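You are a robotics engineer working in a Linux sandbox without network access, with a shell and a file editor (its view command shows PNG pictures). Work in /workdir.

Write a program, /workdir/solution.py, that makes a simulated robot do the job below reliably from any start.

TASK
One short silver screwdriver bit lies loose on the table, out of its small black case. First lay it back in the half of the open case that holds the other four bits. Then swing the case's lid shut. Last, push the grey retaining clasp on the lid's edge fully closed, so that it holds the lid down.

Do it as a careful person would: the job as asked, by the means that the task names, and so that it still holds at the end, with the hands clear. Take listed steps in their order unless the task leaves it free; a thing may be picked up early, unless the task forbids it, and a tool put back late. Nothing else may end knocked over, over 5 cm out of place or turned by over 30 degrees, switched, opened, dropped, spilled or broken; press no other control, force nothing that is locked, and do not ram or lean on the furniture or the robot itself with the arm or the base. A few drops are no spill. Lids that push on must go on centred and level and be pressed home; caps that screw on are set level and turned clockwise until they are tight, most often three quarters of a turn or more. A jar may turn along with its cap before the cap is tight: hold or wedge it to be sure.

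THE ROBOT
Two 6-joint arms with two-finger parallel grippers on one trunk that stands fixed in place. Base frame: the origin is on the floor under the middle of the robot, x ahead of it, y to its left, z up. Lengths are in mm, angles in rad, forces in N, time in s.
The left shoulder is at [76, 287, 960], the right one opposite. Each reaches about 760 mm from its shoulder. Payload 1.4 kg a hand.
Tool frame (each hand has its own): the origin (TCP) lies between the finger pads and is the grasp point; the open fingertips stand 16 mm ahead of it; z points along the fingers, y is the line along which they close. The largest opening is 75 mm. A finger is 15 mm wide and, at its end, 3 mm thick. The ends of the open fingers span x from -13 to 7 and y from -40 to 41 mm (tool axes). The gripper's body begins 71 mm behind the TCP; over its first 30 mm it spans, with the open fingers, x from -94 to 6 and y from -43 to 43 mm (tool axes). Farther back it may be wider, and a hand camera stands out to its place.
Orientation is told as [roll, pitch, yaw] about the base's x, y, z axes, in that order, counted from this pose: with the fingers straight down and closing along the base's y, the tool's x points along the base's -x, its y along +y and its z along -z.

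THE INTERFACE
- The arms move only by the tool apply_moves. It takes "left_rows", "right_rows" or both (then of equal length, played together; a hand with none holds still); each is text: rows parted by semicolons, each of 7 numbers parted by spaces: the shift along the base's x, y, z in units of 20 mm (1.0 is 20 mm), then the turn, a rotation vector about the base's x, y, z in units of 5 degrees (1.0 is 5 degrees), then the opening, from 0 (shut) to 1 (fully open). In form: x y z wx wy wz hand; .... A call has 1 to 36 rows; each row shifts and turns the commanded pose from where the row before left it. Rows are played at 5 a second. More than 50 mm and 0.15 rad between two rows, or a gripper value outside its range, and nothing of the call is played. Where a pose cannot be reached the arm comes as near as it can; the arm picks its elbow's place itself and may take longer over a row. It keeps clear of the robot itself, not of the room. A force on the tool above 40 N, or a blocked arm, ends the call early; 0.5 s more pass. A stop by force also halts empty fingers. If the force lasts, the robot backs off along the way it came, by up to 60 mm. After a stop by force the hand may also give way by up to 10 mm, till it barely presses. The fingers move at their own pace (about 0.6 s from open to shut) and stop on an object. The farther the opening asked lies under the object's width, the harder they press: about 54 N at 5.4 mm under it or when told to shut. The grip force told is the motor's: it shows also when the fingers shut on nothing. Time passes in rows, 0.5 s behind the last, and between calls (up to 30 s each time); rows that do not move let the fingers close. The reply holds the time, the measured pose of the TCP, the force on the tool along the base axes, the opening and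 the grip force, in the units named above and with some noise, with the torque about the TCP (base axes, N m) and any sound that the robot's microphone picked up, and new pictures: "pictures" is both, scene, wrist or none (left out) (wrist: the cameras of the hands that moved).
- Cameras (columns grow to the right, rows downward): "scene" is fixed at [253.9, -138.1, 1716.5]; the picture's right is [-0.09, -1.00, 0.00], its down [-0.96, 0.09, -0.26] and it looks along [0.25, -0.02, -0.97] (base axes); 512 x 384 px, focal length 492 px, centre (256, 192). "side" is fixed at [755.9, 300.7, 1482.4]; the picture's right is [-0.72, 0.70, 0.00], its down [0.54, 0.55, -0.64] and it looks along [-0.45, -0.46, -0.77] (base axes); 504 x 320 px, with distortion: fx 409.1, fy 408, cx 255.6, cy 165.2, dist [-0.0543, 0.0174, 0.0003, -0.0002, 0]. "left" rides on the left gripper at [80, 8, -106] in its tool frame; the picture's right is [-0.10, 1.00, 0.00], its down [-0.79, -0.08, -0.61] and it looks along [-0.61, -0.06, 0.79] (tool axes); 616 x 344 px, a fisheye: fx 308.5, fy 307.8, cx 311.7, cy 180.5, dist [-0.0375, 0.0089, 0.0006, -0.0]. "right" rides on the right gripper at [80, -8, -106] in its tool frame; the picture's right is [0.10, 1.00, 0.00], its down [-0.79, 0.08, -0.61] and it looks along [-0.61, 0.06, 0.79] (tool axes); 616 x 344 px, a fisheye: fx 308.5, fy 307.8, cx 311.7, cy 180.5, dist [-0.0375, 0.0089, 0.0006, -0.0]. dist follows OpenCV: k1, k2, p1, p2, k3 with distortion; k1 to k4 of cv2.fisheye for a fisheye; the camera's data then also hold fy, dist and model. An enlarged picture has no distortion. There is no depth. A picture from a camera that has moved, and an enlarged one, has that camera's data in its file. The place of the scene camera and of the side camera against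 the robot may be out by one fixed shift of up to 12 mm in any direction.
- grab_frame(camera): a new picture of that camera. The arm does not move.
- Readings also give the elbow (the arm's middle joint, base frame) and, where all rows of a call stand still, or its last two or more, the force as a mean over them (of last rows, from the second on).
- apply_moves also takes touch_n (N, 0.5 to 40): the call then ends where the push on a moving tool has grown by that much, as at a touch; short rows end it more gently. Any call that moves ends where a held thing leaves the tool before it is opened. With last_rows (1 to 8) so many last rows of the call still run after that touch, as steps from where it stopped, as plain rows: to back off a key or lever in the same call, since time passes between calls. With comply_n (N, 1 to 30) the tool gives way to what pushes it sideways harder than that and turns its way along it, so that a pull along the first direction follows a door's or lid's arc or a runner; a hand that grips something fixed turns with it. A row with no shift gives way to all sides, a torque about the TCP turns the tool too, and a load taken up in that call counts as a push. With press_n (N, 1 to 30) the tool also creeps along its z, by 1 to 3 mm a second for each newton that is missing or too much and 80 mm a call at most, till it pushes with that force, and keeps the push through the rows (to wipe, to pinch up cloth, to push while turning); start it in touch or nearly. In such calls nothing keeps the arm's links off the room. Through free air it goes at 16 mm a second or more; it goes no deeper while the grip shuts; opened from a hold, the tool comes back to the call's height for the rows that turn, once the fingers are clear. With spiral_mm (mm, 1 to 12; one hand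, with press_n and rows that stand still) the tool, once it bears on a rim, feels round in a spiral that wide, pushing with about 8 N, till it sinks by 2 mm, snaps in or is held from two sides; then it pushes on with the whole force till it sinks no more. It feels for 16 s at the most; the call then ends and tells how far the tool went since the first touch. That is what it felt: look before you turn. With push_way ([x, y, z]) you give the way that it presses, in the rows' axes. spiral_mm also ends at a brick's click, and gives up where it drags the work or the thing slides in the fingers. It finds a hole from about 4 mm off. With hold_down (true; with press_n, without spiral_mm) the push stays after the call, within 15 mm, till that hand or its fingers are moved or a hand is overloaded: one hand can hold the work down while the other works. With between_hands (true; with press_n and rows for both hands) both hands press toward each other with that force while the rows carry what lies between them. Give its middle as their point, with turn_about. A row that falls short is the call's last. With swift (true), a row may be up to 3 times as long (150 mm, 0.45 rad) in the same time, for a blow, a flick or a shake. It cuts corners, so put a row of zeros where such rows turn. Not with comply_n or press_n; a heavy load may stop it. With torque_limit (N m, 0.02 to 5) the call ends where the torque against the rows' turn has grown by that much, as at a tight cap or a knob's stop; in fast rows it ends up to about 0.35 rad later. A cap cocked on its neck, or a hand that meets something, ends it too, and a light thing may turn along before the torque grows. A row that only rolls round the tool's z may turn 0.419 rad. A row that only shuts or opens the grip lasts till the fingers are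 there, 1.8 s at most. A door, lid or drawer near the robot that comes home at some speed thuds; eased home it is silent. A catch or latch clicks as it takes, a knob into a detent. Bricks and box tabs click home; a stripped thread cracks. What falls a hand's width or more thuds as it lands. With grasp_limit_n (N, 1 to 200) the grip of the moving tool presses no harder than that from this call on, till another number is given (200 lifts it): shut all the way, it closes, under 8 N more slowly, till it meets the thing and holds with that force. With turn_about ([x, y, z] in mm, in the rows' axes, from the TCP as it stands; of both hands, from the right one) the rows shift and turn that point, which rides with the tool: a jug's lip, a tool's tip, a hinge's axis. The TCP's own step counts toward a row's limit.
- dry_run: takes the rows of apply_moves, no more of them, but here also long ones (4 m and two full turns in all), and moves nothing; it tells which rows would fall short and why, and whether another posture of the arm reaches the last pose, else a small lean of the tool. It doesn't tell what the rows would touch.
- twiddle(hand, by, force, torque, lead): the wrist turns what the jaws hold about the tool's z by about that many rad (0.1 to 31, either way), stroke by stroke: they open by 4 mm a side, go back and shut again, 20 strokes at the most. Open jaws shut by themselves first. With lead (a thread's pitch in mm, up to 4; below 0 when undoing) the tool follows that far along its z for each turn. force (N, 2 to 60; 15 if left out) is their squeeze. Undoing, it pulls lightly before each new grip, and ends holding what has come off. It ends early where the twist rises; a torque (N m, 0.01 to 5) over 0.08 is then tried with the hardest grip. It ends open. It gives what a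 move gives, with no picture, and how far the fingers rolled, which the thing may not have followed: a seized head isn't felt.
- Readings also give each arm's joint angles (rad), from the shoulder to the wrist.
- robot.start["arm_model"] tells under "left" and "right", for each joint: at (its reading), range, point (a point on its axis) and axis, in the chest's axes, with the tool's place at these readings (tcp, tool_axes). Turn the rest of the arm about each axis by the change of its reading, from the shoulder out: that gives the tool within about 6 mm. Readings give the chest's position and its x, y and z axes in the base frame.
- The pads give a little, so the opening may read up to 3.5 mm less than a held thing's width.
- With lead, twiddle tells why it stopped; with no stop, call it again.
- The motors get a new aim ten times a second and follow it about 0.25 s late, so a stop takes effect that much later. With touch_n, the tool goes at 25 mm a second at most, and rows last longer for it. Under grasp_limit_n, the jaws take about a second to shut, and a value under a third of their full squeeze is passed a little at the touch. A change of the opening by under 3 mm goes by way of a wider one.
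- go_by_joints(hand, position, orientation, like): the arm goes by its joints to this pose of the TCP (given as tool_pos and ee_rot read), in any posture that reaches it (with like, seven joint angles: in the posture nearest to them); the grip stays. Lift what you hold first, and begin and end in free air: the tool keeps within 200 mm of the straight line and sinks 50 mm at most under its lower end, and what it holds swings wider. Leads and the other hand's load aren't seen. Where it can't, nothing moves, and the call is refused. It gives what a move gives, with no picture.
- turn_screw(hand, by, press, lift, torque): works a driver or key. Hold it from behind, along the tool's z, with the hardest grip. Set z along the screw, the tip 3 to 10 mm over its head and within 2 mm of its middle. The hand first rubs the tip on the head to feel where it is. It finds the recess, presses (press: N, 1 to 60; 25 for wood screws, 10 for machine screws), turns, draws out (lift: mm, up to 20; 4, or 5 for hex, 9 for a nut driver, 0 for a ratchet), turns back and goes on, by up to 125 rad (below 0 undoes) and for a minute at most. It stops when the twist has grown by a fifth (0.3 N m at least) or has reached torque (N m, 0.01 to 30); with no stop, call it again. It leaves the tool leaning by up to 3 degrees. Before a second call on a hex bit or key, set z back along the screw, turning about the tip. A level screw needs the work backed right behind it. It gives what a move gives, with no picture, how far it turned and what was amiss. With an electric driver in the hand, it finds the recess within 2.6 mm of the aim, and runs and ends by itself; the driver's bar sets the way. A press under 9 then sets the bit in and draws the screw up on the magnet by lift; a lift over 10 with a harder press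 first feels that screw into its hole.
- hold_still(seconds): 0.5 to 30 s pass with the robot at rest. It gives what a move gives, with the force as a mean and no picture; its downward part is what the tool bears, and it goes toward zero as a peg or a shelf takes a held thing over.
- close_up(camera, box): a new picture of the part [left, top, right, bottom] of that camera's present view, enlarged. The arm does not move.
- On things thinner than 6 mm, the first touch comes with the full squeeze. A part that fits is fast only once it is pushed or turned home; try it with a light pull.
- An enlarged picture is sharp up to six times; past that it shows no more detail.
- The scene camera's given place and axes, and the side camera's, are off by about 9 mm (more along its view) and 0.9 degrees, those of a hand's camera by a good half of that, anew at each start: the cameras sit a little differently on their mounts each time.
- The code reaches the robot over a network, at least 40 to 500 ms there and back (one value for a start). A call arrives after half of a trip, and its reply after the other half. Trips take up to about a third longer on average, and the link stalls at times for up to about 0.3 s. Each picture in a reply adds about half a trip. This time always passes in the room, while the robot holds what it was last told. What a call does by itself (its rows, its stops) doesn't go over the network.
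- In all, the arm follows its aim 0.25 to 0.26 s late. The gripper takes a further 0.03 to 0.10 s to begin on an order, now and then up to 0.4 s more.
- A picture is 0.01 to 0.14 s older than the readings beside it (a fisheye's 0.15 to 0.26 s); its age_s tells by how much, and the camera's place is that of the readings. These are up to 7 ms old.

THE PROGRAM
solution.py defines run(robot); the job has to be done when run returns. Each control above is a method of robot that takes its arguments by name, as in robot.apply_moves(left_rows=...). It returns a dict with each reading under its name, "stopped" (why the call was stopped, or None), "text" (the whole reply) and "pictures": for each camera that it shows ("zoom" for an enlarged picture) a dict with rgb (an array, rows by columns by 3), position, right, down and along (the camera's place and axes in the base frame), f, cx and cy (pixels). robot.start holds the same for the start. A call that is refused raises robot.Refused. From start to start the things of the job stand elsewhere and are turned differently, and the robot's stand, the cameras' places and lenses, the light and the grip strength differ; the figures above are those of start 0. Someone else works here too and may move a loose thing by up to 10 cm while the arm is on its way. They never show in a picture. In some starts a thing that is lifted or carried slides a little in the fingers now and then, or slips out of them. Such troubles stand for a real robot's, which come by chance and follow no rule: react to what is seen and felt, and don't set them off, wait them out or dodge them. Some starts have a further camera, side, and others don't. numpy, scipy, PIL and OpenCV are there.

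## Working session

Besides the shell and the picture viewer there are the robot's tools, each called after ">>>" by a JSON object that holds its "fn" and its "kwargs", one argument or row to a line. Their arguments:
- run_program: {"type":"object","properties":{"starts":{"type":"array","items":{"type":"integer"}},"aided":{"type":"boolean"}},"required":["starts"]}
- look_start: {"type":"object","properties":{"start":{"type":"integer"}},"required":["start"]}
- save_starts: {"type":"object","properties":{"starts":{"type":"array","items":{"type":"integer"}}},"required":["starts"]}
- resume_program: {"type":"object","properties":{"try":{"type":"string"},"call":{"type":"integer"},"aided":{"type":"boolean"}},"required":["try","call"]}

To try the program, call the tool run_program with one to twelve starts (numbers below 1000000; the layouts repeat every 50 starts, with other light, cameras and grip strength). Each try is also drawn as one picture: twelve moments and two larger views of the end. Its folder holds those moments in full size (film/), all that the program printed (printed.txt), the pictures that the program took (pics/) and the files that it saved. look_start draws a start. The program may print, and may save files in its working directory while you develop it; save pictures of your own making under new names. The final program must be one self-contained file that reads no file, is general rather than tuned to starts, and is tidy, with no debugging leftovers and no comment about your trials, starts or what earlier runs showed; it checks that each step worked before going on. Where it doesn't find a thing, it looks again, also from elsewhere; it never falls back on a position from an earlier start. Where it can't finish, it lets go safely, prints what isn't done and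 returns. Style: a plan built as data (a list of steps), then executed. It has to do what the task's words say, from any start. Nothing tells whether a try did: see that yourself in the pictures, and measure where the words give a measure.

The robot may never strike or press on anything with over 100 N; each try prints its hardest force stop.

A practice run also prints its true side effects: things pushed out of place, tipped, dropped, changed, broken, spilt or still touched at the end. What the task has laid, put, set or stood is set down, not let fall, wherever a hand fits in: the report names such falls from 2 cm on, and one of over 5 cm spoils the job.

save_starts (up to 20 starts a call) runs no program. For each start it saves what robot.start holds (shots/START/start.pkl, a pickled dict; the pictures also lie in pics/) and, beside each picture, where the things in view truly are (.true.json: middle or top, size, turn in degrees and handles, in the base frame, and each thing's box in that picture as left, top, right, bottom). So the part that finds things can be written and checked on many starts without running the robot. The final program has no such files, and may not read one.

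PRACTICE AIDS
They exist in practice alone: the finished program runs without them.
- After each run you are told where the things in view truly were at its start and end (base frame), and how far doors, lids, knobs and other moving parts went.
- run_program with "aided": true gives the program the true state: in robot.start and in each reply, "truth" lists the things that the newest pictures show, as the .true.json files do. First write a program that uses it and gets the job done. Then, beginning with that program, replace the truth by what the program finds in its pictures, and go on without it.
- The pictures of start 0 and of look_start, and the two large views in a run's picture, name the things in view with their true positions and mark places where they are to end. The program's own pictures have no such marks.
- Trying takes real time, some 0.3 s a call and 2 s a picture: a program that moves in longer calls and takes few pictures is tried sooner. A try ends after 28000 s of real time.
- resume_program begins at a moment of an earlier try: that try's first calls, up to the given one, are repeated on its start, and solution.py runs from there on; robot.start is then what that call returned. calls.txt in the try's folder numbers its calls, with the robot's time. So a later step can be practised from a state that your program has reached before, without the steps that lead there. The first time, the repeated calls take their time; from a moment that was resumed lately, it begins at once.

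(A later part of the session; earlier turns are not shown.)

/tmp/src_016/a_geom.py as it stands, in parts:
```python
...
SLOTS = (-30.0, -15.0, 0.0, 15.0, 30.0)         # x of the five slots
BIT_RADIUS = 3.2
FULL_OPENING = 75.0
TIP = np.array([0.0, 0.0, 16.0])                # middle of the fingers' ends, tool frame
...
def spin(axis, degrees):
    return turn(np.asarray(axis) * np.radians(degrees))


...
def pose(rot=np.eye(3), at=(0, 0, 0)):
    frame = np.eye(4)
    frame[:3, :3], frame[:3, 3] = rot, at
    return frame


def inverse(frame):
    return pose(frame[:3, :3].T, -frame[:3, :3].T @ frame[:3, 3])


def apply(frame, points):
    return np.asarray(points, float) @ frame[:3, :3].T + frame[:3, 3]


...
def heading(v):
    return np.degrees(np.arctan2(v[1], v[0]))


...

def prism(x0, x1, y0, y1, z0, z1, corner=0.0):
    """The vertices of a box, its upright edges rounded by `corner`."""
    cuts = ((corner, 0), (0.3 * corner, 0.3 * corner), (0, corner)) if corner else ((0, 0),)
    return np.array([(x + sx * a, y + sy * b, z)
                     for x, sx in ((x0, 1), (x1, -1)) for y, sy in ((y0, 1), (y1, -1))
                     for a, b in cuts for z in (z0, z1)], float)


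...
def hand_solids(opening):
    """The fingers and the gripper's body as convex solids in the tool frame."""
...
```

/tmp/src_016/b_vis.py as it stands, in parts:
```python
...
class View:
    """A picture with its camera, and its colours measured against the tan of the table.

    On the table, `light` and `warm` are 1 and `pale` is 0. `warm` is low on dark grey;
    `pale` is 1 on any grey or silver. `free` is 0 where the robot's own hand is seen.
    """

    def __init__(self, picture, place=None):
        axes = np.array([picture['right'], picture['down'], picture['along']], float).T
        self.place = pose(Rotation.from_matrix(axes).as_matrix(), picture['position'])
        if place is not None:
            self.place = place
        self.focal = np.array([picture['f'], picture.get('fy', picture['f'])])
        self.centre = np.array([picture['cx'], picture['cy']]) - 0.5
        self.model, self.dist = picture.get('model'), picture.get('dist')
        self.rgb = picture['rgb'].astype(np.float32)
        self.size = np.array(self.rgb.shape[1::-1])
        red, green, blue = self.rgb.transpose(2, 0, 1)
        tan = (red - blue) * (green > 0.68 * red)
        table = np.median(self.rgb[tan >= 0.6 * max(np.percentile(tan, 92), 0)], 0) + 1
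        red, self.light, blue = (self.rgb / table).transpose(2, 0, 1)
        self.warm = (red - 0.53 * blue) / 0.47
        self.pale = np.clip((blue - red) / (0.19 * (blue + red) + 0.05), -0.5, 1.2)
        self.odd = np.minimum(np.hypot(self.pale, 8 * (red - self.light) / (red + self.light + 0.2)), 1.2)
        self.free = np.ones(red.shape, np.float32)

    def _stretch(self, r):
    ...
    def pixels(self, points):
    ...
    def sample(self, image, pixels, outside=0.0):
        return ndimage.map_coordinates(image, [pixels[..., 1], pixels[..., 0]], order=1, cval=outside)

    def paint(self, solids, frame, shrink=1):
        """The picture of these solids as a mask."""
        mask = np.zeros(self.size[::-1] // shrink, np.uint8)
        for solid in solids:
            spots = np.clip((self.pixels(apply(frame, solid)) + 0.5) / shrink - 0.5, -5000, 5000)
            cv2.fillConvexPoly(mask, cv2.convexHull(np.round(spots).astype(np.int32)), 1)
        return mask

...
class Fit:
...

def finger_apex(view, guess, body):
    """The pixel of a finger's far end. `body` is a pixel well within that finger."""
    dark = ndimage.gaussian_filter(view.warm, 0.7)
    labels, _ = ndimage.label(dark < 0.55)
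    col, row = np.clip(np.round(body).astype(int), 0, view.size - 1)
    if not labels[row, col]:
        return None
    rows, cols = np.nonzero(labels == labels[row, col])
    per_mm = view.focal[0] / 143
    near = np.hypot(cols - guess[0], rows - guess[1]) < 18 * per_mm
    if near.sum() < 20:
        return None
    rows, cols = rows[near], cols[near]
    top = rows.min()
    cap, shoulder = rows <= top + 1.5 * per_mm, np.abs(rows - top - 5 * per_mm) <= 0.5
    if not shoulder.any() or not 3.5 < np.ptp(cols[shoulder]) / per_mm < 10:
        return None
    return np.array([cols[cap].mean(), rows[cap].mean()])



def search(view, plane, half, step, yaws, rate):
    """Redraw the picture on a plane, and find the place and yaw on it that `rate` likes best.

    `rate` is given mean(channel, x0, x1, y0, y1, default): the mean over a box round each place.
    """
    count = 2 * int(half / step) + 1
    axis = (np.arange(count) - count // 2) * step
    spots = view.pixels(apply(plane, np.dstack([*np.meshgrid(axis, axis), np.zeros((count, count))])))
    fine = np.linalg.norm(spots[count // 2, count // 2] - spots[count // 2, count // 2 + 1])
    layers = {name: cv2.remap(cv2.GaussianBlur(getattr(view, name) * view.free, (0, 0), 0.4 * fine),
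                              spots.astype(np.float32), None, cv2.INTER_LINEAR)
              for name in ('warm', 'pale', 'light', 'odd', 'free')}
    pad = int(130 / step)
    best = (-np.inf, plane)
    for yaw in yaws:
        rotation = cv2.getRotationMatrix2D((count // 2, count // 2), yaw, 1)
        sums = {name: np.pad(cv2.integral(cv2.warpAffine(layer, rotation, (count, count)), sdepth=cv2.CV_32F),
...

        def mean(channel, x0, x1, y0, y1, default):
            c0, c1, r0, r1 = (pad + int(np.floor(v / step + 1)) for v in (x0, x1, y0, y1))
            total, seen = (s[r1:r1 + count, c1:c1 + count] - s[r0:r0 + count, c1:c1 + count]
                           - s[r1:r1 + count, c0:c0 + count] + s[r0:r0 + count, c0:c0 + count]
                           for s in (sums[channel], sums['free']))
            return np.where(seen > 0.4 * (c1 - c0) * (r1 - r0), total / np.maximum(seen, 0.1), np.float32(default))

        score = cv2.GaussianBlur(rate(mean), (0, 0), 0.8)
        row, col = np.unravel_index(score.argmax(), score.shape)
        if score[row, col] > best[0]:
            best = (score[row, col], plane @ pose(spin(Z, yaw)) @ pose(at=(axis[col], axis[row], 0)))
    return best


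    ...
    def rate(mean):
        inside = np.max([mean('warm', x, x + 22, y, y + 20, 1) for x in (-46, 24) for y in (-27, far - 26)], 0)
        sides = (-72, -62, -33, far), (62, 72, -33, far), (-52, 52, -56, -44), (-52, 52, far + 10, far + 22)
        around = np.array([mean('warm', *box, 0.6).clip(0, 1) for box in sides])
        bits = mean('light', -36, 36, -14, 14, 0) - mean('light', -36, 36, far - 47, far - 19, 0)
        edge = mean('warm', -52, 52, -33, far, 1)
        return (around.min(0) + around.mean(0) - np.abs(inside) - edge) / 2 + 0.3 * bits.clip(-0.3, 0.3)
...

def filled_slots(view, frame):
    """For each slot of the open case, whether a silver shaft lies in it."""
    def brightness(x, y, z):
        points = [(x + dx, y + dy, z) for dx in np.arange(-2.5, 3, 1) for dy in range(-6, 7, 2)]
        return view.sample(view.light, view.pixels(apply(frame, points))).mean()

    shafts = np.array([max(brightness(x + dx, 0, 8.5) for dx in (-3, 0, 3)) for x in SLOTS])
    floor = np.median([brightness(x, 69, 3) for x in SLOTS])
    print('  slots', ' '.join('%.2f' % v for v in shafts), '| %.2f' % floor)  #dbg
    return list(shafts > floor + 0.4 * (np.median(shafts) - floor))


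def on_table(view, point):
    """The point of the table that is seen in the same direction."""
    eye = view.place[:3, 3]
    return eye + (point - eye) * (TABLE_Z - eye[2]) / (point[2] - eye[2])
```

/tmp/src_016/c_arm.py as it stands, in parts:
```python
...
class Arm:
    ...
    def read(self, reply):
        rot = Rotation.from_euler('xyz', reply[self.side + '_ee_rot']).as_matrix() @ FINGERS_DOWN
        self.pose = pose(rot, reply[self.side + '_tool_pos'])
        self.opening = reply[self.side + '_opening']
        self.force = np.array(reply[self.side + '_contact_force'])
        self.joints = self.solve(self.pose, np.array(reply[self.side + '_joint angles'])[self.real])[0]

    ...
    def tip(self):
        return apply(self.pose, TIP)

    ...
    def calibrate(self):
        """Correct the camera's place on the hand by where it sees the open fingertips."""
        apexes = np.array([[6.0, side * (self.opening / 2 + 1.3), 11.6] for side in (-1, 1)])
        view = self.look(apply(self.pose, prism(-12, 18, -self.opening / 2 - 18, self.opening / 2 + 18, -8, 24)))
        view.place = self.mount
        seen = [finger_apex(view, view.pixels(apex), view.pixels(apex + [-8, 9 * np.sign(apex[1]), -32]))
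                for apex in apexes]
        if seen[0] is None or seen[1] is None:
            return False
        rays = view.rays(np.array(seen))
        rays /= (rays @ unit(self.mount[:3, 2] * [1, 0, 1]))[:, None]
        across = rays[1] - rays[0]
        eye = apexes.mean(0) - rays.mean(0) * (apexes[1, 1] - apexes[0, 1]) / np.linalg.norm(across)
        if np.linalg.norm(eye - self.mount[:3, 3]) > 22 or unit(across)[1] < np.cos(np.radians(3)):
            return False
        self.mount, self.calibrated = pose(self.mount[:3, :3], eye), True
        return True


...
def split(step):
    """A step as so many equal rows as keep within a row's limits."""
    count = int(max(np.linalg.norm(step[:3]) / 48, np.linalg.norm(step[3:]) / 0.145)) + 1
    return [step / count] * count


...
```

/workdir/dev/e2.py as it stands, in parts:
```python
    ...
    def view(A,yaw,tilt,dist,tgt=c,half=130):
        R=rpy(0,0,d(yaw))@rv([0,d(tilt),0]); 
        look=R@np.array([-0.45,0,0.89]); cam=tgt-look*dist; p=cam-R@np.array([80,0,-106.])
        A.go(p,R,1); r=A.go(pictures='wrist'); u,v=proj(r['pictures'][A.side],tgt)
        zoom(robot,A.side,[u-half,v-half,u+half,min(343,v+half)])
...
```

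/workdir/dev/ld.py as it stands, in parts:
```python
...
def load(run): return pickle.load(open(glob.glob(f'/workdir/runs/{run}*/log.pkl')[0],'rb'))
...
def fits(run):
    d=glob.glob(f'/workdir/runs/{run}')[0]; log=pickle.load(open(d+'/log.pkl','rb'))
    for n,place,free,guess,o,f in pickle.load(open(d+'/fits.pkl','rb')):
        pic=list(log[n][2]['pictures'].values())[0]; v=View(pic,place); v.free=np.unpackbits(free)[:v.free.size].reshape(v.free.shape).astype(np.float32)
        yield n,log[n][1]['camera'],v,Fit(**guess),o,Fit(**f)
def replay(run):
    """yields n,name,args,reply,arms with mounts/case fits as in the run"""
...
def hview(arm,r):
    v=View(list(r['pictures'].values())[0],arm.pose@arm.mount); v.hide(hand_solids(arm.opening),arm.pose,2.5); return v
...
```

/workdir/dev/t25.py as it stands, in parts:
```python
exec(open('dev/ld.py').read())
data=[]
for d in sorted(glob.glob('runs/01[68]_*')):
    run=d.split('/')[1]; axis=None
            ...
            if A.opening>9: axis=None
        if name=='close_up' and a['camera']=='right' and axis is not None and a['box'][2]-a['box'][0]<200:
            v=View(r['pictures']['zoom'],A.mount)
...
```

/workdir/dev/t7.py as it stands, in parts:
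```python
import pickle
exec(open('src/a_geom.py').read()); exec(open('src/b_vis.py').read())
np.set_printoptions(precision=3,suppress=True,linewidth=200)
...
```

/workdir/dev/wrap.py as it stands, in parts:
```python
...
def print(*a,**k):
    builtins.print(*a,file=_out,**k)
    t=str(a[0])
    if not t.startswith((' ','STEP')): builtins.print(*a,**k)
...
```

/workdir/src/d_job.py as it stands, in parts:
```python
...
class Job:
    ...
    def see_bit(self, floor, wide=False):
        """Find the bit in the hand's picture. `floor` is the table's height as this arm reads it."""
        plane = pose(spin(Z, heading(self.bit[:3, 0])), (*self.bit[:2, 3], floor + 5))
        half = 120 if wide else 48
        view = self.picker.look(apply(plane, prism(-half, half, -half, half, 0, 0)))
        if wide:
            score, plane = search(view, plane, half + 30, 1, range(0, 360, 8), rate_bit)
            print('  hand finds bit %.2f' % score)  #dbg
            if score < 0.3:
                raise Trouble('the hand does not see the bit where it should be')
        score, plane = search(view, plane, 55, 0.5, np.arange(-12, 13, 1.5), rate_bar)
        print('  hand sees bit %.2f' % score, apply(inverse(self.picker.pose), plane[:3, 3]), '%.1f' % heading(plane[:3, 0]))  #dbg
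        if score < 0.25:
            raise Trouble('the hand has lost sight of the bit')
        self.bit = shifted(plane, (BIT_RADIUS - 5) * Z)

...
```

View /workdir/m.png

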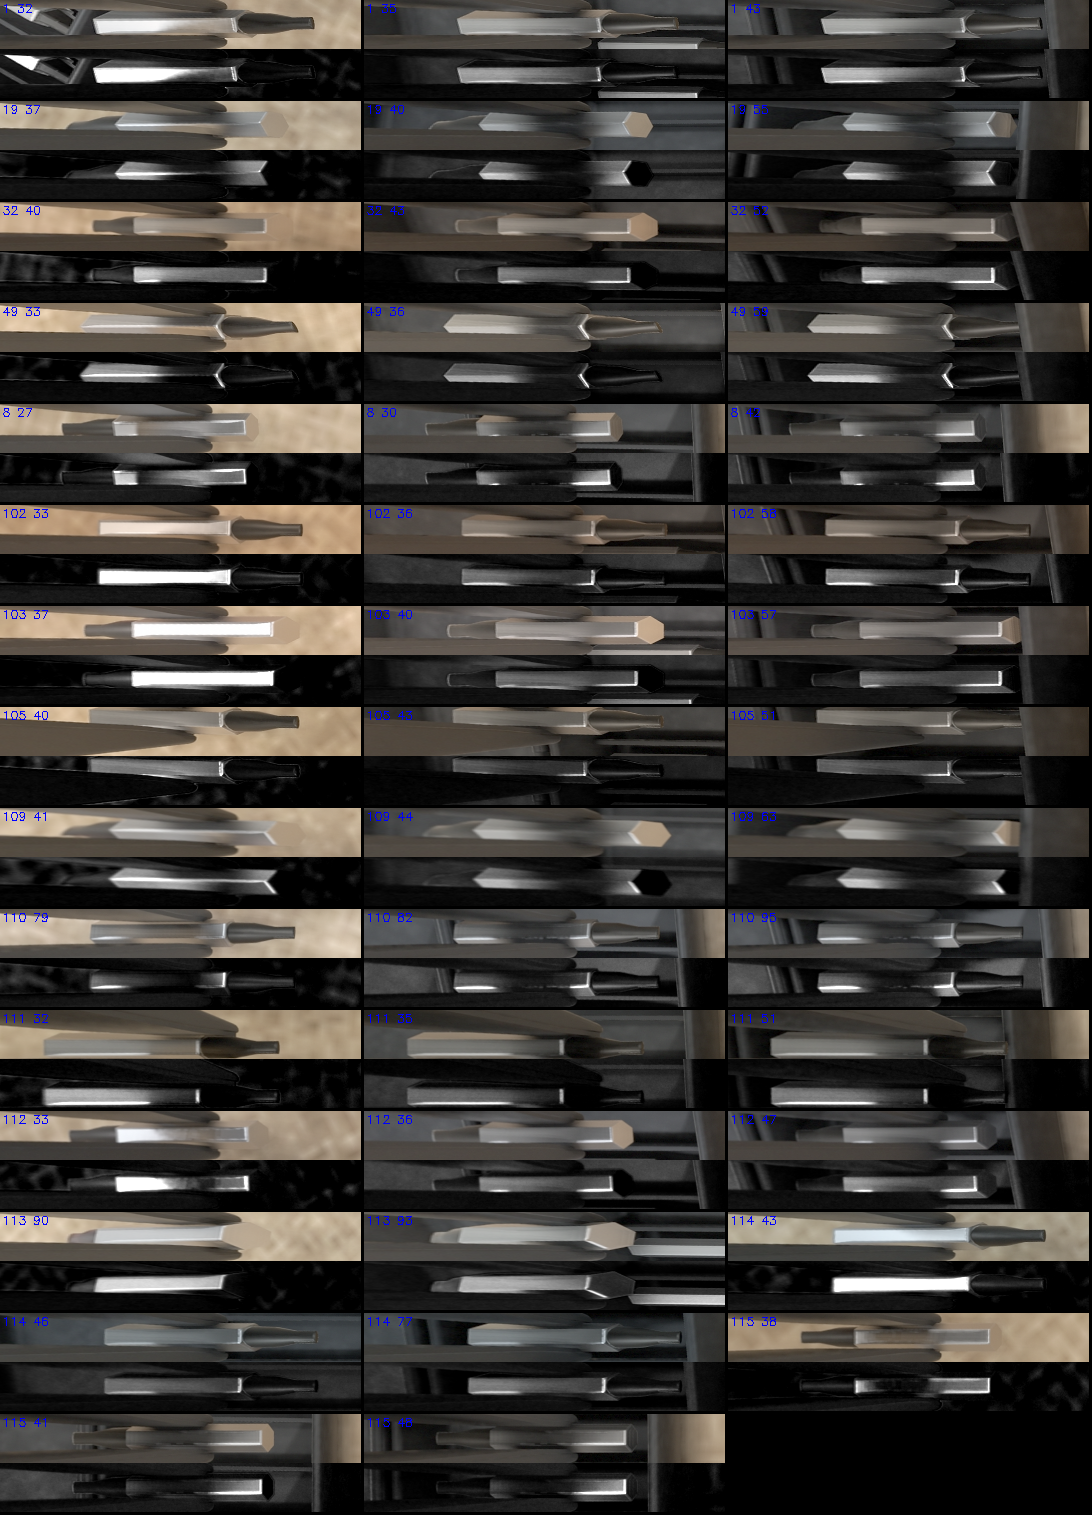

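```bash
cd /workdir && python3 - <<'E'
import re
p='src/b_vis.py'; s=open(p).read()
s=s.replace('''    `pale` is 1 on any grey or silver. `free` is 0 where the robot's own hand is seen.
''','''    `pale` is 1 on any grey, and `silver` on bright grey alone. `free` is 0 where the
    robot's own hands are seen.
''')
s=s.replace('''        self.free = np.ones(red.shape, np.float32)
''','''        self.silver = self.pale.clip(0, 1) * self.light.clip(0, 1.2)
        self.free = np.ones(red.shape, np.float32)
''')
s=s.replace('''    def paint(self, solids''','''    def redraw(self, image, frame, xs, ys):
        """The image on the plane z = 0 of a frame, with a column for each x and a row for each y."""
        return self.sample(image, self.pixels(apply(frame, grid(xs, ys))))

    def paint(self, solids''')
s=s.replace('''def search(view, plane, half, step, yaws, rate):
    """Redraw the picture on a plane, and find the place and yaw on it that `rate` likes best.

    `rate` is given mean(channel, x0, x1, y0, y1, default): the mean over a box round each place.
    """
    count = 2 * int(half / step) + 1
    axis = (np.arange(count) - count // 2) * step
    spots = view.pixels(apply(plane, np.dstack([*np.meshgrid(axis, axis), np.zeros((count, count))])))
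''','''def search(view, plane, reach, step, yaws, rate):
    """Redraw the picture on a plane, and find the place within `reach` and the yaw that `rate` likes best.

    `rate` is given mean(channel, x0, x1, y0, y1, default): the mean over a box round each place.
    """
    count = 2 * int((reach + 36) / step) + 1
    axis = (np.arange(count) - count // 2) * step
    spots = view.pixels(apply(plane, grid(axis, axis)))
''')
s=s.replace('''        score = cv2.GaussianBlur(rate(mean), (0, 0), 0.8)
''','''        score = cv2.GaussianBlur(rate(mean), (0, 0), 0.8) - 9 * (np.hypot(axis, axis[:, None]) > reach)
''')
s=s.replace('''def filled_slots(''','''def held_shaft(view, line):
    """Where along the x of this frame a held bit's shaft has its middle, and how clearly its ends show."""
    xs = np.arange(-40, 40.1, 0.25)
    profile = view.redraw(view.silver, line, xs, np.arange(-1.5, 1.6, 0.25)).mean(0)
    rise = np.convolve(profile, np.r_[np.ones(10), 0, -np.ones(10)] / 10, 'same')
    rise[:10] = rise[-10:] = 0
    length = xs - xs[:, None]
    clearness = np.sqrt(np.outer(rise.clip(0), -rise.clip(None, 0))) * (np.abs(length - 35) < 3.6)
    first, last = np.unravel_index(clearness.argmax(), clearness.shape)
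    return (xs[first] + xs[last]) / 2, clearness.max()


def filled_slots(''')
open(p,'w').write(s)
p='src/a_geom.py'; s=open(p).read()
s=s.replace('''def prism(''','''def grid(xs, ys):
    return np.dstack([*np.meshgrid(xs, ys), np.zeros((len(ys), len(xs)))])


def prism(''',1)
open(p,'w').write(s)
E
cat > dev/t26.py <<'E'
exec(open('dev/t25.py').read().split("pickle.dump")[0])
last=None
for run,n,v,held in data:
    line=held@pose(at=(0,0,3))
    m,c=held_shaft(v,line)
    near=v.redraw(v.warm,line,m+np.arange(21,30),[-.5,0,.5]).mean()
    if run!=last: print('\n',run,end=' ')
    last=run; print('| %.1f (%.2f) near %.2f'%(m,c,near),end=' ')
E
python3 dev/t26.py
cat > dev/t27.py <<'E'
exec(open('dev/ld.py').read())
import re
def rate2(mean):
    def grey(*box): return 0.7*mean('pale',*box,0.5).clip(0,1)+0.5*(1-mean('warm',*box,0.5)).clip(0,1)
    parts=np.array([grey(x, x + 10, -1.5, 1.5) for x in range(-25, 25, 10)])
    bar=parts.mean(0)
    sides = np.maximum(grey(-25, 25, 3, 5.5), grey(-25, 25, -5.5, -3))
    ends = grey(19, 25, -1.5, 1.5) - grey(25, 31, -1.5, 1.5) + grey(-25, -19, -1.5, 1.5) - grey(-31, -25, -1.5, 1.5)
    return 0.6 * (bar - sides) + 0.2 * ends
for d in sorted(glob.glob('runs/01[68]_*')):
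    run=d.split('/')[1]
    L=[l for l in open(d+'/dbg.txt') if 'hand sees bit' in l]; k=0; out=run
    F={x[0] for x in pickle.load(open(d+'/fits.pkl','rb'))}
    for n,name,a,r,arms,log in replay(run):
        A=arms['right']
        if name=='close_up' and a['camera']=='right' and n not in F and abs(A.opening-24)<2 and k<len(L):
            v=hview(A,r); p=np.array(re.search(r'\[(.*)\]',L[k]).group(1).split(),float); yaw=float(L[k].split()[-1]); k+=1
            P=apply(A.pose,p)
            if np.hypot(*p[:2])>30: P=np.r_[A.tip[:2],P[2]]; out+=' NEG?'
            pl=pose(spin(Z,yaw),P)
            s1,f1=search(v,pl,14,.5,np.arange(-12,13,1.5),rate_bar); s2,f2=search(v,pl,14,.5,np.arange(-12,13,1.5),rate2)
            out+=' | %.2f %.2f %s'%(s1,s2,apply(inverse(f1),f2[:3,3])[:2])
    print(out)
E
echo; python3 dev/t27.py
```

```text
 016_start1 | -3.6 (0.71) near 0.10 | -3.6 (0.39) near 0.18 | -3.6 (0.52) near 0.18 
 016_start19 | 2.2 (0.51) near 0.91 | 2.5 (0.56) near 0.41 | 2.5 (0.54) near 0.26 
 016_start32 | 5.0 (0.63) near 0.91 | 5.0 (0.49) near 0.27 | 5.0 (0.60) near 0.12 
 016_start49 | -7.0 (0.42) near 0.16 | -7.0 (0.34) near 0.16 | -7.0 (0.47) near 0.15 
 016_start8 | -0.1 (0.68) near 1.01 | -0.2 (0.60) near 0.13 | -0.2 (0.61) near 0.13 
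 018_start102 | -4.0 (0.97) near 0.18 | -3.9 (0.40) near 0.16 | -4.0 (0.57) near 0.16 
 018_start103 | 5.5 (0.97) near 0.89 | 5.6 (0.47) near 0.43 | 5.6 (0.50) near 0.19 
 018_start105 | 10.5 (0.08) near 0.87 | 19.0 (0.02) near 0.06 | 20.8 (0.06) near 0.31 
 018_start109 | 3.0 (0.48) near 0.85 | 3.2 (0.40) near 0.75 | 3.2 (0.44) near 0.33 
 018_start110 | -5.5 (0.45) near 0.24 | -5.5 (0.36) near 0.22 | -5.5 (0.48) near 0.25 
 018_start111 | -14.5 (0.05) near 0.31 | 19.8 (0.05) near 0.42 | -14.2 (0.08) near 0.13 
 018_start112 | 0.6 (0.81) near 0.92 | 0.5 (0.52) near 0.12 | 0.5 (0.53) near 0.09 
 018_start113 | -5.4 (0.63) near 0.86 | -4.8 (0.37) near 0.46 
 018_start114 | -1.9 (0.95) near 0.13 | -1.8 (0.33) near 0.14 | -1.8 (0.49) near 0.13 
 018_start115 | 3.5 (0.67) near 0.98 | 3.4 (0.42) near 0.11 | 3.4 (0.40) near 0.15 
016_start1 NEG? | 0.30 0.34 [-0.5 -0.3] | 0.59 0.60 [-2.  0.] | 0.47 0.54 [-0.5  0.5]
016_start19 NEG? | 0.21 0.19 [-0.4  0.7] NEG? | 0.30 0.32 [0. 0.] | 0.69 0.66 [-0.  0.] | 0.69 0.67 [0. 0.]
016_start32 NEG? | 0.43 0.39 [6.5 0. ] NEG? | 0.13 0.15 [11.9 -9. ] | 0.47 0.47 [0. 0.] | 0.50 0.47 [ 6. -0.]
016_start49 | 0.56 0.47 [-0.5  0. ] | 0.70 0.67 [-0.5  0. ] | 0.62 0.61 [ 0. -0.]
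016_start8 | 0.61 0.54 [1.  0.5] | 0.67 0.61 [2. 0.] | 0.60 0.50 [2.5 0. ]
018_start102 | 0.73 0.65 [-0.5  0. ] | 0.91 0.79 [-0.5 -0. ] | 0.83 0.75 [0. 0.]
018_start103 | 0.52 0.52 [0.5 0. ] | 0.66 0.66 [0.5 0. ] | 0.60 0.63 [0.5 0. ]
018_start105 NEG? | 0.30 0.35 [-4.1  0.3] | 0.69 0.62 [0. 0.] | 0.56 0.52 [0. 0.]
018_start109 | 0.51 0.52 [0. 0.] | 0.60 0.64 [-1.  0.] | 0.62 0.64 [-0.5  0. ] | 0.62 0.64 [0. 0.]
018_start110 | 0.69 0.61 [0. 0.] NEG? | 0.15 0.28 [-0.  0.] | 0.45 0.25 [ 2.3 -1.8] NEG? | 0.08 0.11 [ 6.7 19.3] NEG? | 0.16 0.17 [-0.6 -6.8] | 0.63 0.58 [-0.5 -0. ] | 0.66 0.61 [0. 0.] | 0.54 0.51 [-0.5  0. ]
018_start111 | 0.52 0.40 [-3.5 -0.2] | 0.67 0.62 [0. 0.] | 0.56 0.54 [0. 0.]
018_start112 | 0.67 0.61 [-0.  0.] | 0.55 0.55 [0.5 0. ] | 0.57 0.57 [2. 0.]
018_start113 | 0.39 0.38 [ 3. -0.] | 0.42 0.43 [6. 0.] NEG? | 0.34 0.39 [8.  0.5] NEG? | 0.14 0.12 [10.4 -5.5] NEG? | 0.24 0.16 [0.  0.5] NEG? | 0.29 0.22 [0. 0.] | 0.36 0.34 [5. 0.] | 0.39 0.39 [ 9.5 -0.5] | 0.38 0.41 [13.  0.]
018_start114 | 0.60 0.57 [-0.5 -0. ] | 0.56 0.59 [-1.  0.] | 0.56 0.61 [0. 0.] | 0.44 0.52 [-0.5  0. ]
018_start115 | 0.66 0.58 [0.5 0. ] | 0.73 0.66 [0.5 0. ] | 0.65 0.58 [0. 0.]
```

```bash
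cd /workdir && python3 - <<'E'
p='src/b_vis.py'; s=open(p).read()
a=s.index('def filled_slots('); b=s.index('def on_table(')
s=s[:a]+'''def top_view(view, frame):
    """How silvery the open case and its surroundings are, redrawn from above on TOP_X and TOP_Y."""
    return view.redraw(cv2.GaussianBlur(view.silver * view.free, (0, 0), 1), frame @ pose(at=10 * Z), TOP_X, TOP_Y)


def emptiest_slot(top):
    return min(SLOTS, key=lambda x: top[np.ix_(np.abs(TOP_Y) < 12, np.abs(TOP_X - x) < 5)].mean())


def new_shaft(before, top):
    """The shaft that a top view shows and an earlier one did not, as a pose in the case frame, or None."""
    change = (top - cv2.dilate(before, np.ones((9, 5)))).clip(0)
    best, found = 0.1, None
    for yaw in range(0, 180, 3):
        along, across, _ = np.abs(grid(*[np.arange(-20, 21)] * 2) @ spin(Z, yaw)).transpose(2, 0, 1)
        bar = (17.5 - along).clip(0, 1) * (2.5 - across).clip(0, 1)
        score = cv2.filter2D(change, -1, bar / bar.sum(), borderType=cv2.BORDER_CONSTANT)
        row, col = np.unravel_index(score.argmax(), score.shape)
        if score[row, col] > best:
            best, found = score[row, col], pose(spin(Z, yaw), (TOP_X[col], TOP_Y[row], 0))
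    print('  new shaft %.2f' % best, None if found is None else (found[:2, 3], round(heading(found[:3, 0]))))  #dbg
    return found


'''+s[b:]
s=s.replace('def held_shaft(view, line):\n    """Where along the x of this frame a held bit\'s shaft','def shaft_middle(view, line):\n    """Where along the x of this frame the bit\'s shaft')
s=s.replace("apply(plane, grid(axis, axis)))","apply(plane, grid(axis, axis)))")
a=s.index('def finger_apex('); b=s.index('def search(')
s=s[:a]+'''def finger_apex(view, guess, body):
    """The pixel of a finger's far end. `body` is a mask of about where that finger is."""
    labels, _ = ndimage.label(ndimage.gaussian_filter(view.warm, 0.7) < 0.55)
    per_mm = view.focal[0] / 143
    rows, cols = np.indices(labels.shape)
    near = (np.hypot(cols - guess[0], rows - guess[1]) < 18 * per_mm) & (labels > 0)
    if (near & body).sum() < 20:
        return None
    rows, cols = np.nonzero(near & (labels == np.bincount(labels[near & body]).argmax()))
    top = rows.min()
    cap, shoulder = rows <= top + 1.5 * per_mm, np.abs(rows - top - 5 * per_mm) <= 0.5
    if not shoulder.any() or not 3.5 < np.ptp(cols[shoulder]) / per_mm < 10:
        return None
    return np.array([cols[cap].mean(), rows[cap].mean()])


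'''+s[b:]
open(p,'w').write(s)
p='src/a_geom.py'; s=open(p).read()
s=s.replace("BIT_RADIUS = 3.2\n","TOP_X, TOP_Y = np.arange(-85, 86), np.arange(-70, 141)\nBIT_RADIUS = 3.2\n")
open(p,'w').write(s)
p='src/c_arm.py'; s=open(p).read()
s=s.replace('''        seen = [finger_apex(view, view.pixels(apex), view.pixels(apex + [-8, 9 * np.sign(apex[1]), -32]))
                for apex in apexes]
''','''        body = view.paint(hand_solids(self.opening), np.eye(4)) > 0
        seen = [finger_apex(view, view.pixels(apex), body) for apex in apexes]
''')
open(p,'w').write(s)
E
cat > dev/t28.py <<'E'
exec(open('dev/ld.py').read())
for d in sorted(glob.glob('runs/'+sys.argv[1])):
    run=d.split('/')[1]; tops=[]
    for n,cam,v,g,o,f in fits(run):
        if cam=='scene' and g.lid==0 and f.score>.8: tops.append(top_view(v,f.frame))
    print(run,emptiest_slot(tops[0]),end=' ')
    for t in tops[1:4]:
        import io,contextlib; b=io.StringIO()
        with contextlib.redirect_stdout(b): new_shaft(tops[0],t)
        print(b.getvalue().strip()[10:].replace('array',''),end=' | ')
    print()
E
python3 dev/t28.py '01[68]_*'; python3 dev/t21.py $(ls runs | grep -E '^01[68]') | awk '{print $1,$2,$3,$4}' | grep -c True;  python3 dev/t21.py $(ls runs | grep -E '^01[68]') | grep -E "False|start105|start111"
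```

```text
016_start1 -30.0 0.10 None | 0.51 (([-33.,   5.]), 90) | 
016_start19 -30.0 0.10 None | 0.48 (([-29.,  -9.]), 90) | 
016_start32 -30.0 0.10 None | 0.53 (([-27.,  -5.]), 90) | 
016_start49 -30.0 0.10 None | 0.60 (([-32.,   4.]), 90) | 
016_start8 -30.0 0.10 None | 0.60 (([-31.,  -7.]), 87) | 0.59 (([-31.,  -7.]), 87) | 
018_start102 -30.0 0.10 None | 0.73 (([-30.,   6.]), 90) | 
018_start103 -30.0 0.10 None | 0.53 (([-30.,  -9.]), 90) | 
018_start105 -30.0 0.71 (([-30.,   8.]), 90) | 
018_start109 -30.0 0.10 None | 0.61 (([-29.,  -9.]), 90) | 0.61 (([-29.,  -9.]), 90) | 
018_start110 -30.0 0.10 None | 0.10 None | 0.55 (([-29.,   9.]), 90) | 
018_start111 -30.0 0.30 (([-28.,   0.]), 93) | 0.31 (([-28.,   1.]), 93) | 0.33 (([-29.,   3.]), 93) | 
018_start112 -30.0 0.10 None | 0.56 (([-28.,  -7.]), 87) | 
018_start113 -30.0 0.10 None | 0.10 (([-60., -65.]), 3) | 0.47 (([-41.,  -9.]), 99) | 
018_start114 -30.0 0.10 None | 0.57 (([-30.,   5.]), 90) | 
018_start115 -30.0 0.10 None | 0.58 (([-31.,  -9.]), 90) | 0.58 (([-31.,  -8.]), 90) | 
0Traceback (most recent call last):
  File "/workdir/dev/t21.py", line 17, in <module>
    seen=[finger_apex(v, v.pixels(apex), v.pixels(apex + [-8, 9 * np.sign(apex[1]), -32])) for apex in ap]
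          ~~~~~~~~~~~^^^^^^^^^^^^^^^^^^^^^^^^^^^^^^^^^^^^^^^^^^^^^^^^^^^^^^^^^^^^^^^^^^^^^
  File "<string>", line 210, in finger_apex
TypeError: ufunc 'bitwise_and' not supported for the input types, and the inputs could not be safely coerced to any supported types according to the casting rule ''safe''
Traceback (most recent call last):
  File "/workdir/dev/t21.py", line 17, in <module>
    seen=[finger_apex(v, v.pixels(apex), v.pixels(apex + [-8, 9 * np.sign(apex[1]), -32])) for apex in ap]
          ~~~~~~~~~~~^^^^^^^^^^^^^^^^^^^^^^^^^^^^^^^^^^^^^^^^^^^^^^^^^^^^^^^^^^^^^^^^^^^^^
  File "<string>", line 210, in finger_apex
TypeError: ufunc 'bitwise_and' not supported for the input types, and the inputs could not be safely coerced to any supported types according to the casting rule ''safe''
```

```bash
cd /workdir; ls; cat mk.sh; wc -l src/*; cat src/a_geom.py
```

```text
__pycache__
dev
m.png
mk.sh
mont.py
pics
runs
shots
solution.py
src
start0
tab.py
#!/bin/bash
# mk.sh experiment.py : build a dev solution
cat src/[a-y]_*.py dev/wrap.py "$@" > solution.py && python3 -m py_compile solution.py
  131 src/a_geom.py
  325 src/b_vis.py
  243 src/c_arm.py
  362 src/d_job.py
 1061 total
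"""Lay the loose bit in its case, swing the lid shut and push the clasp closed.

The arms' readings are off by millimetres and degrees, so every close move is aimed
by the hand's own camera: a model of the case is fitted to its outline in the picture,
and the camera is tied to the hand by the fingertips that it sees.

Case frame: origin on the table under the middle of the half with the bits, x along
the hinge, y toward the open lid, z up. Poses are 4 x 4 matrices; lengths are in mm.
"""
from collections import namedtuple
from functools import lru_cache
from itertools import product

import cv2
import numpy as np
from scipy import ndimage
from scipy.optimize import least_squares
from scipy.spatial.transform import Rotation

TABLE_Z = 800.0
HINGE = np.array([0.0, 34.6, 17.7])
CLASP_PIVOT = np.array([0.0, 103.5, 15.0])      # with the lid open
SLOTS = (-30.0, -15.0, 0.0, 15.0, 30.0)         # x of the five slots
TOP_X, TOP_Y = np.arange(-85, 86), np.arange(-70, 141)
BIT_RADIUS = 3.2
FULL_OPENING = 75.0
TIP = np.array([0.0, 0.0, 16.0])                # middle of the fingers' ends, tool frame
FINGERS_DOWN = np.diag([-1.0, 1.0, -1.0])
X, Y, Z = np.eye(3)


class Trouble(Exception):
    """A step did not work, or a thing was not found."""


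# ---------------------------------------------------------------- geometry

def unit(v):
    return v / np.linalg.norm(v, axis=-1, keepdims=True)


def turn(rotvec):
    return Rotation.from_rotvec(rotvec).as_matrix()


def spin(axis, degrees):
    return turn(np.asarray(axis) * np.radians(degrees))


def rotvec_of(rot):
    return Rotation.from_matrix(rot).as_rotvec()


def pose(rot=np.eye(3), at=(0, 0, 0)):
    frame = np.eye(4)
    frame[:3, :3], frame[:3, 3] = rot, at
    return frame


def inverse(frame):
    return pose(frame[:3, :3].T, -frame[:3, :3].T @ frame[:3, 3])


def apply(frame, points):
    return np.asarray(points, float) @ frame[:3, :3].T + frame[:3, 3]


def about(point, rot):
    return pose(rot, point - rot @ point)


def shifted(frame, shift):
    return pose(at=shift) @ frame


def heading(v):
    return np.degrees(np.arctan2(v[1], v[0]))


def angle_between(a, b):
    return np.degrees(np.linalg.norm(rotvec_of(a[:3, :3] @ b[:3, :3].T)))


def grid(xs, ys):
    return np.dstack([*np.meshgrid(xs, ys), np.zeros((len(ys), len(xs)))])


def prism(x0, x1, y0, y1, z0, z1, corner=0.0):
    """The vertices of a box, its upright edges rounded by `corner`."""
    cuts = ((corner, 0), (0.3 * corner, 0.3 * corner), (0, corner)) if corner else ((0, 0),)
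    return np.array([(x + sx * a, y + sy * b, z)
                     for x, sx in ((x0, 1), (x1, -1)) for y, sy in ((y0, 1), (y1, -1))
                     for a, b in cuts for z in (z0, z1)], float)


def shell(y0, y1):
    """One half of the case, with its chamfered foot."""
    return np.r_[prism(-52.5, 52.5, y0, y1, 1.7, 17.6, 4.1), prism(-50.9, 50.9, y0 + 1.6, y1 - 1.6, 0, 0, 3.3)[::2]]


BASE, LID = shell(-33.0, 33.0), shell(36.3, 102.3)
CLASP = prism(-27, 27, 102.5, 123.5, 14.2, 15.8)
CATCH = prism(-15, 15, -37, -32, 8, 11.7)
KNUCKLES = prism(-40, 40, 32, 37.2, 15.5, 20)
CAMERA_STALK = prism(0, 100, -20, 20, -135, -85)     # tool frame


def lid_frame(lid):
    return about(HINGE, spin(X, lid))


def clasp_frame(lid, clasp):
    return lid_frame(lid) @ about(CLASP_PIVOT, spin(X, clasp))


def case_solids(lid, clasp):
    """The case as convex solids, for these angles (degrees from open) of lid and clasp."""
    return [BASE, apply(lid_frame(lid), LID), apply(clasp_frame(lid, clasp), CLASP),
            CATCH, KNUCKLES]


def hand_solids(opening):
    """The fingers and the gripper's body as convex solids in the tool frame."""
    solids = [prism(-94, 12, -60, 60, -100, -62)]
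    sections = ((16, -5, 5, 2.5), (-10, -22, 6, 7.5), (-62, -75, 8, 32))   # z, back, front, thickness
    for side in (-1, 1):
        for pair in (sections[:2], sections[1:]):
            solids.append(np.array([(x, side * (opening / 2 + y), z) for z, back, front, thick in pair
                                    for x in (back, front) for y in (0, thick)], float))
    return solids
```

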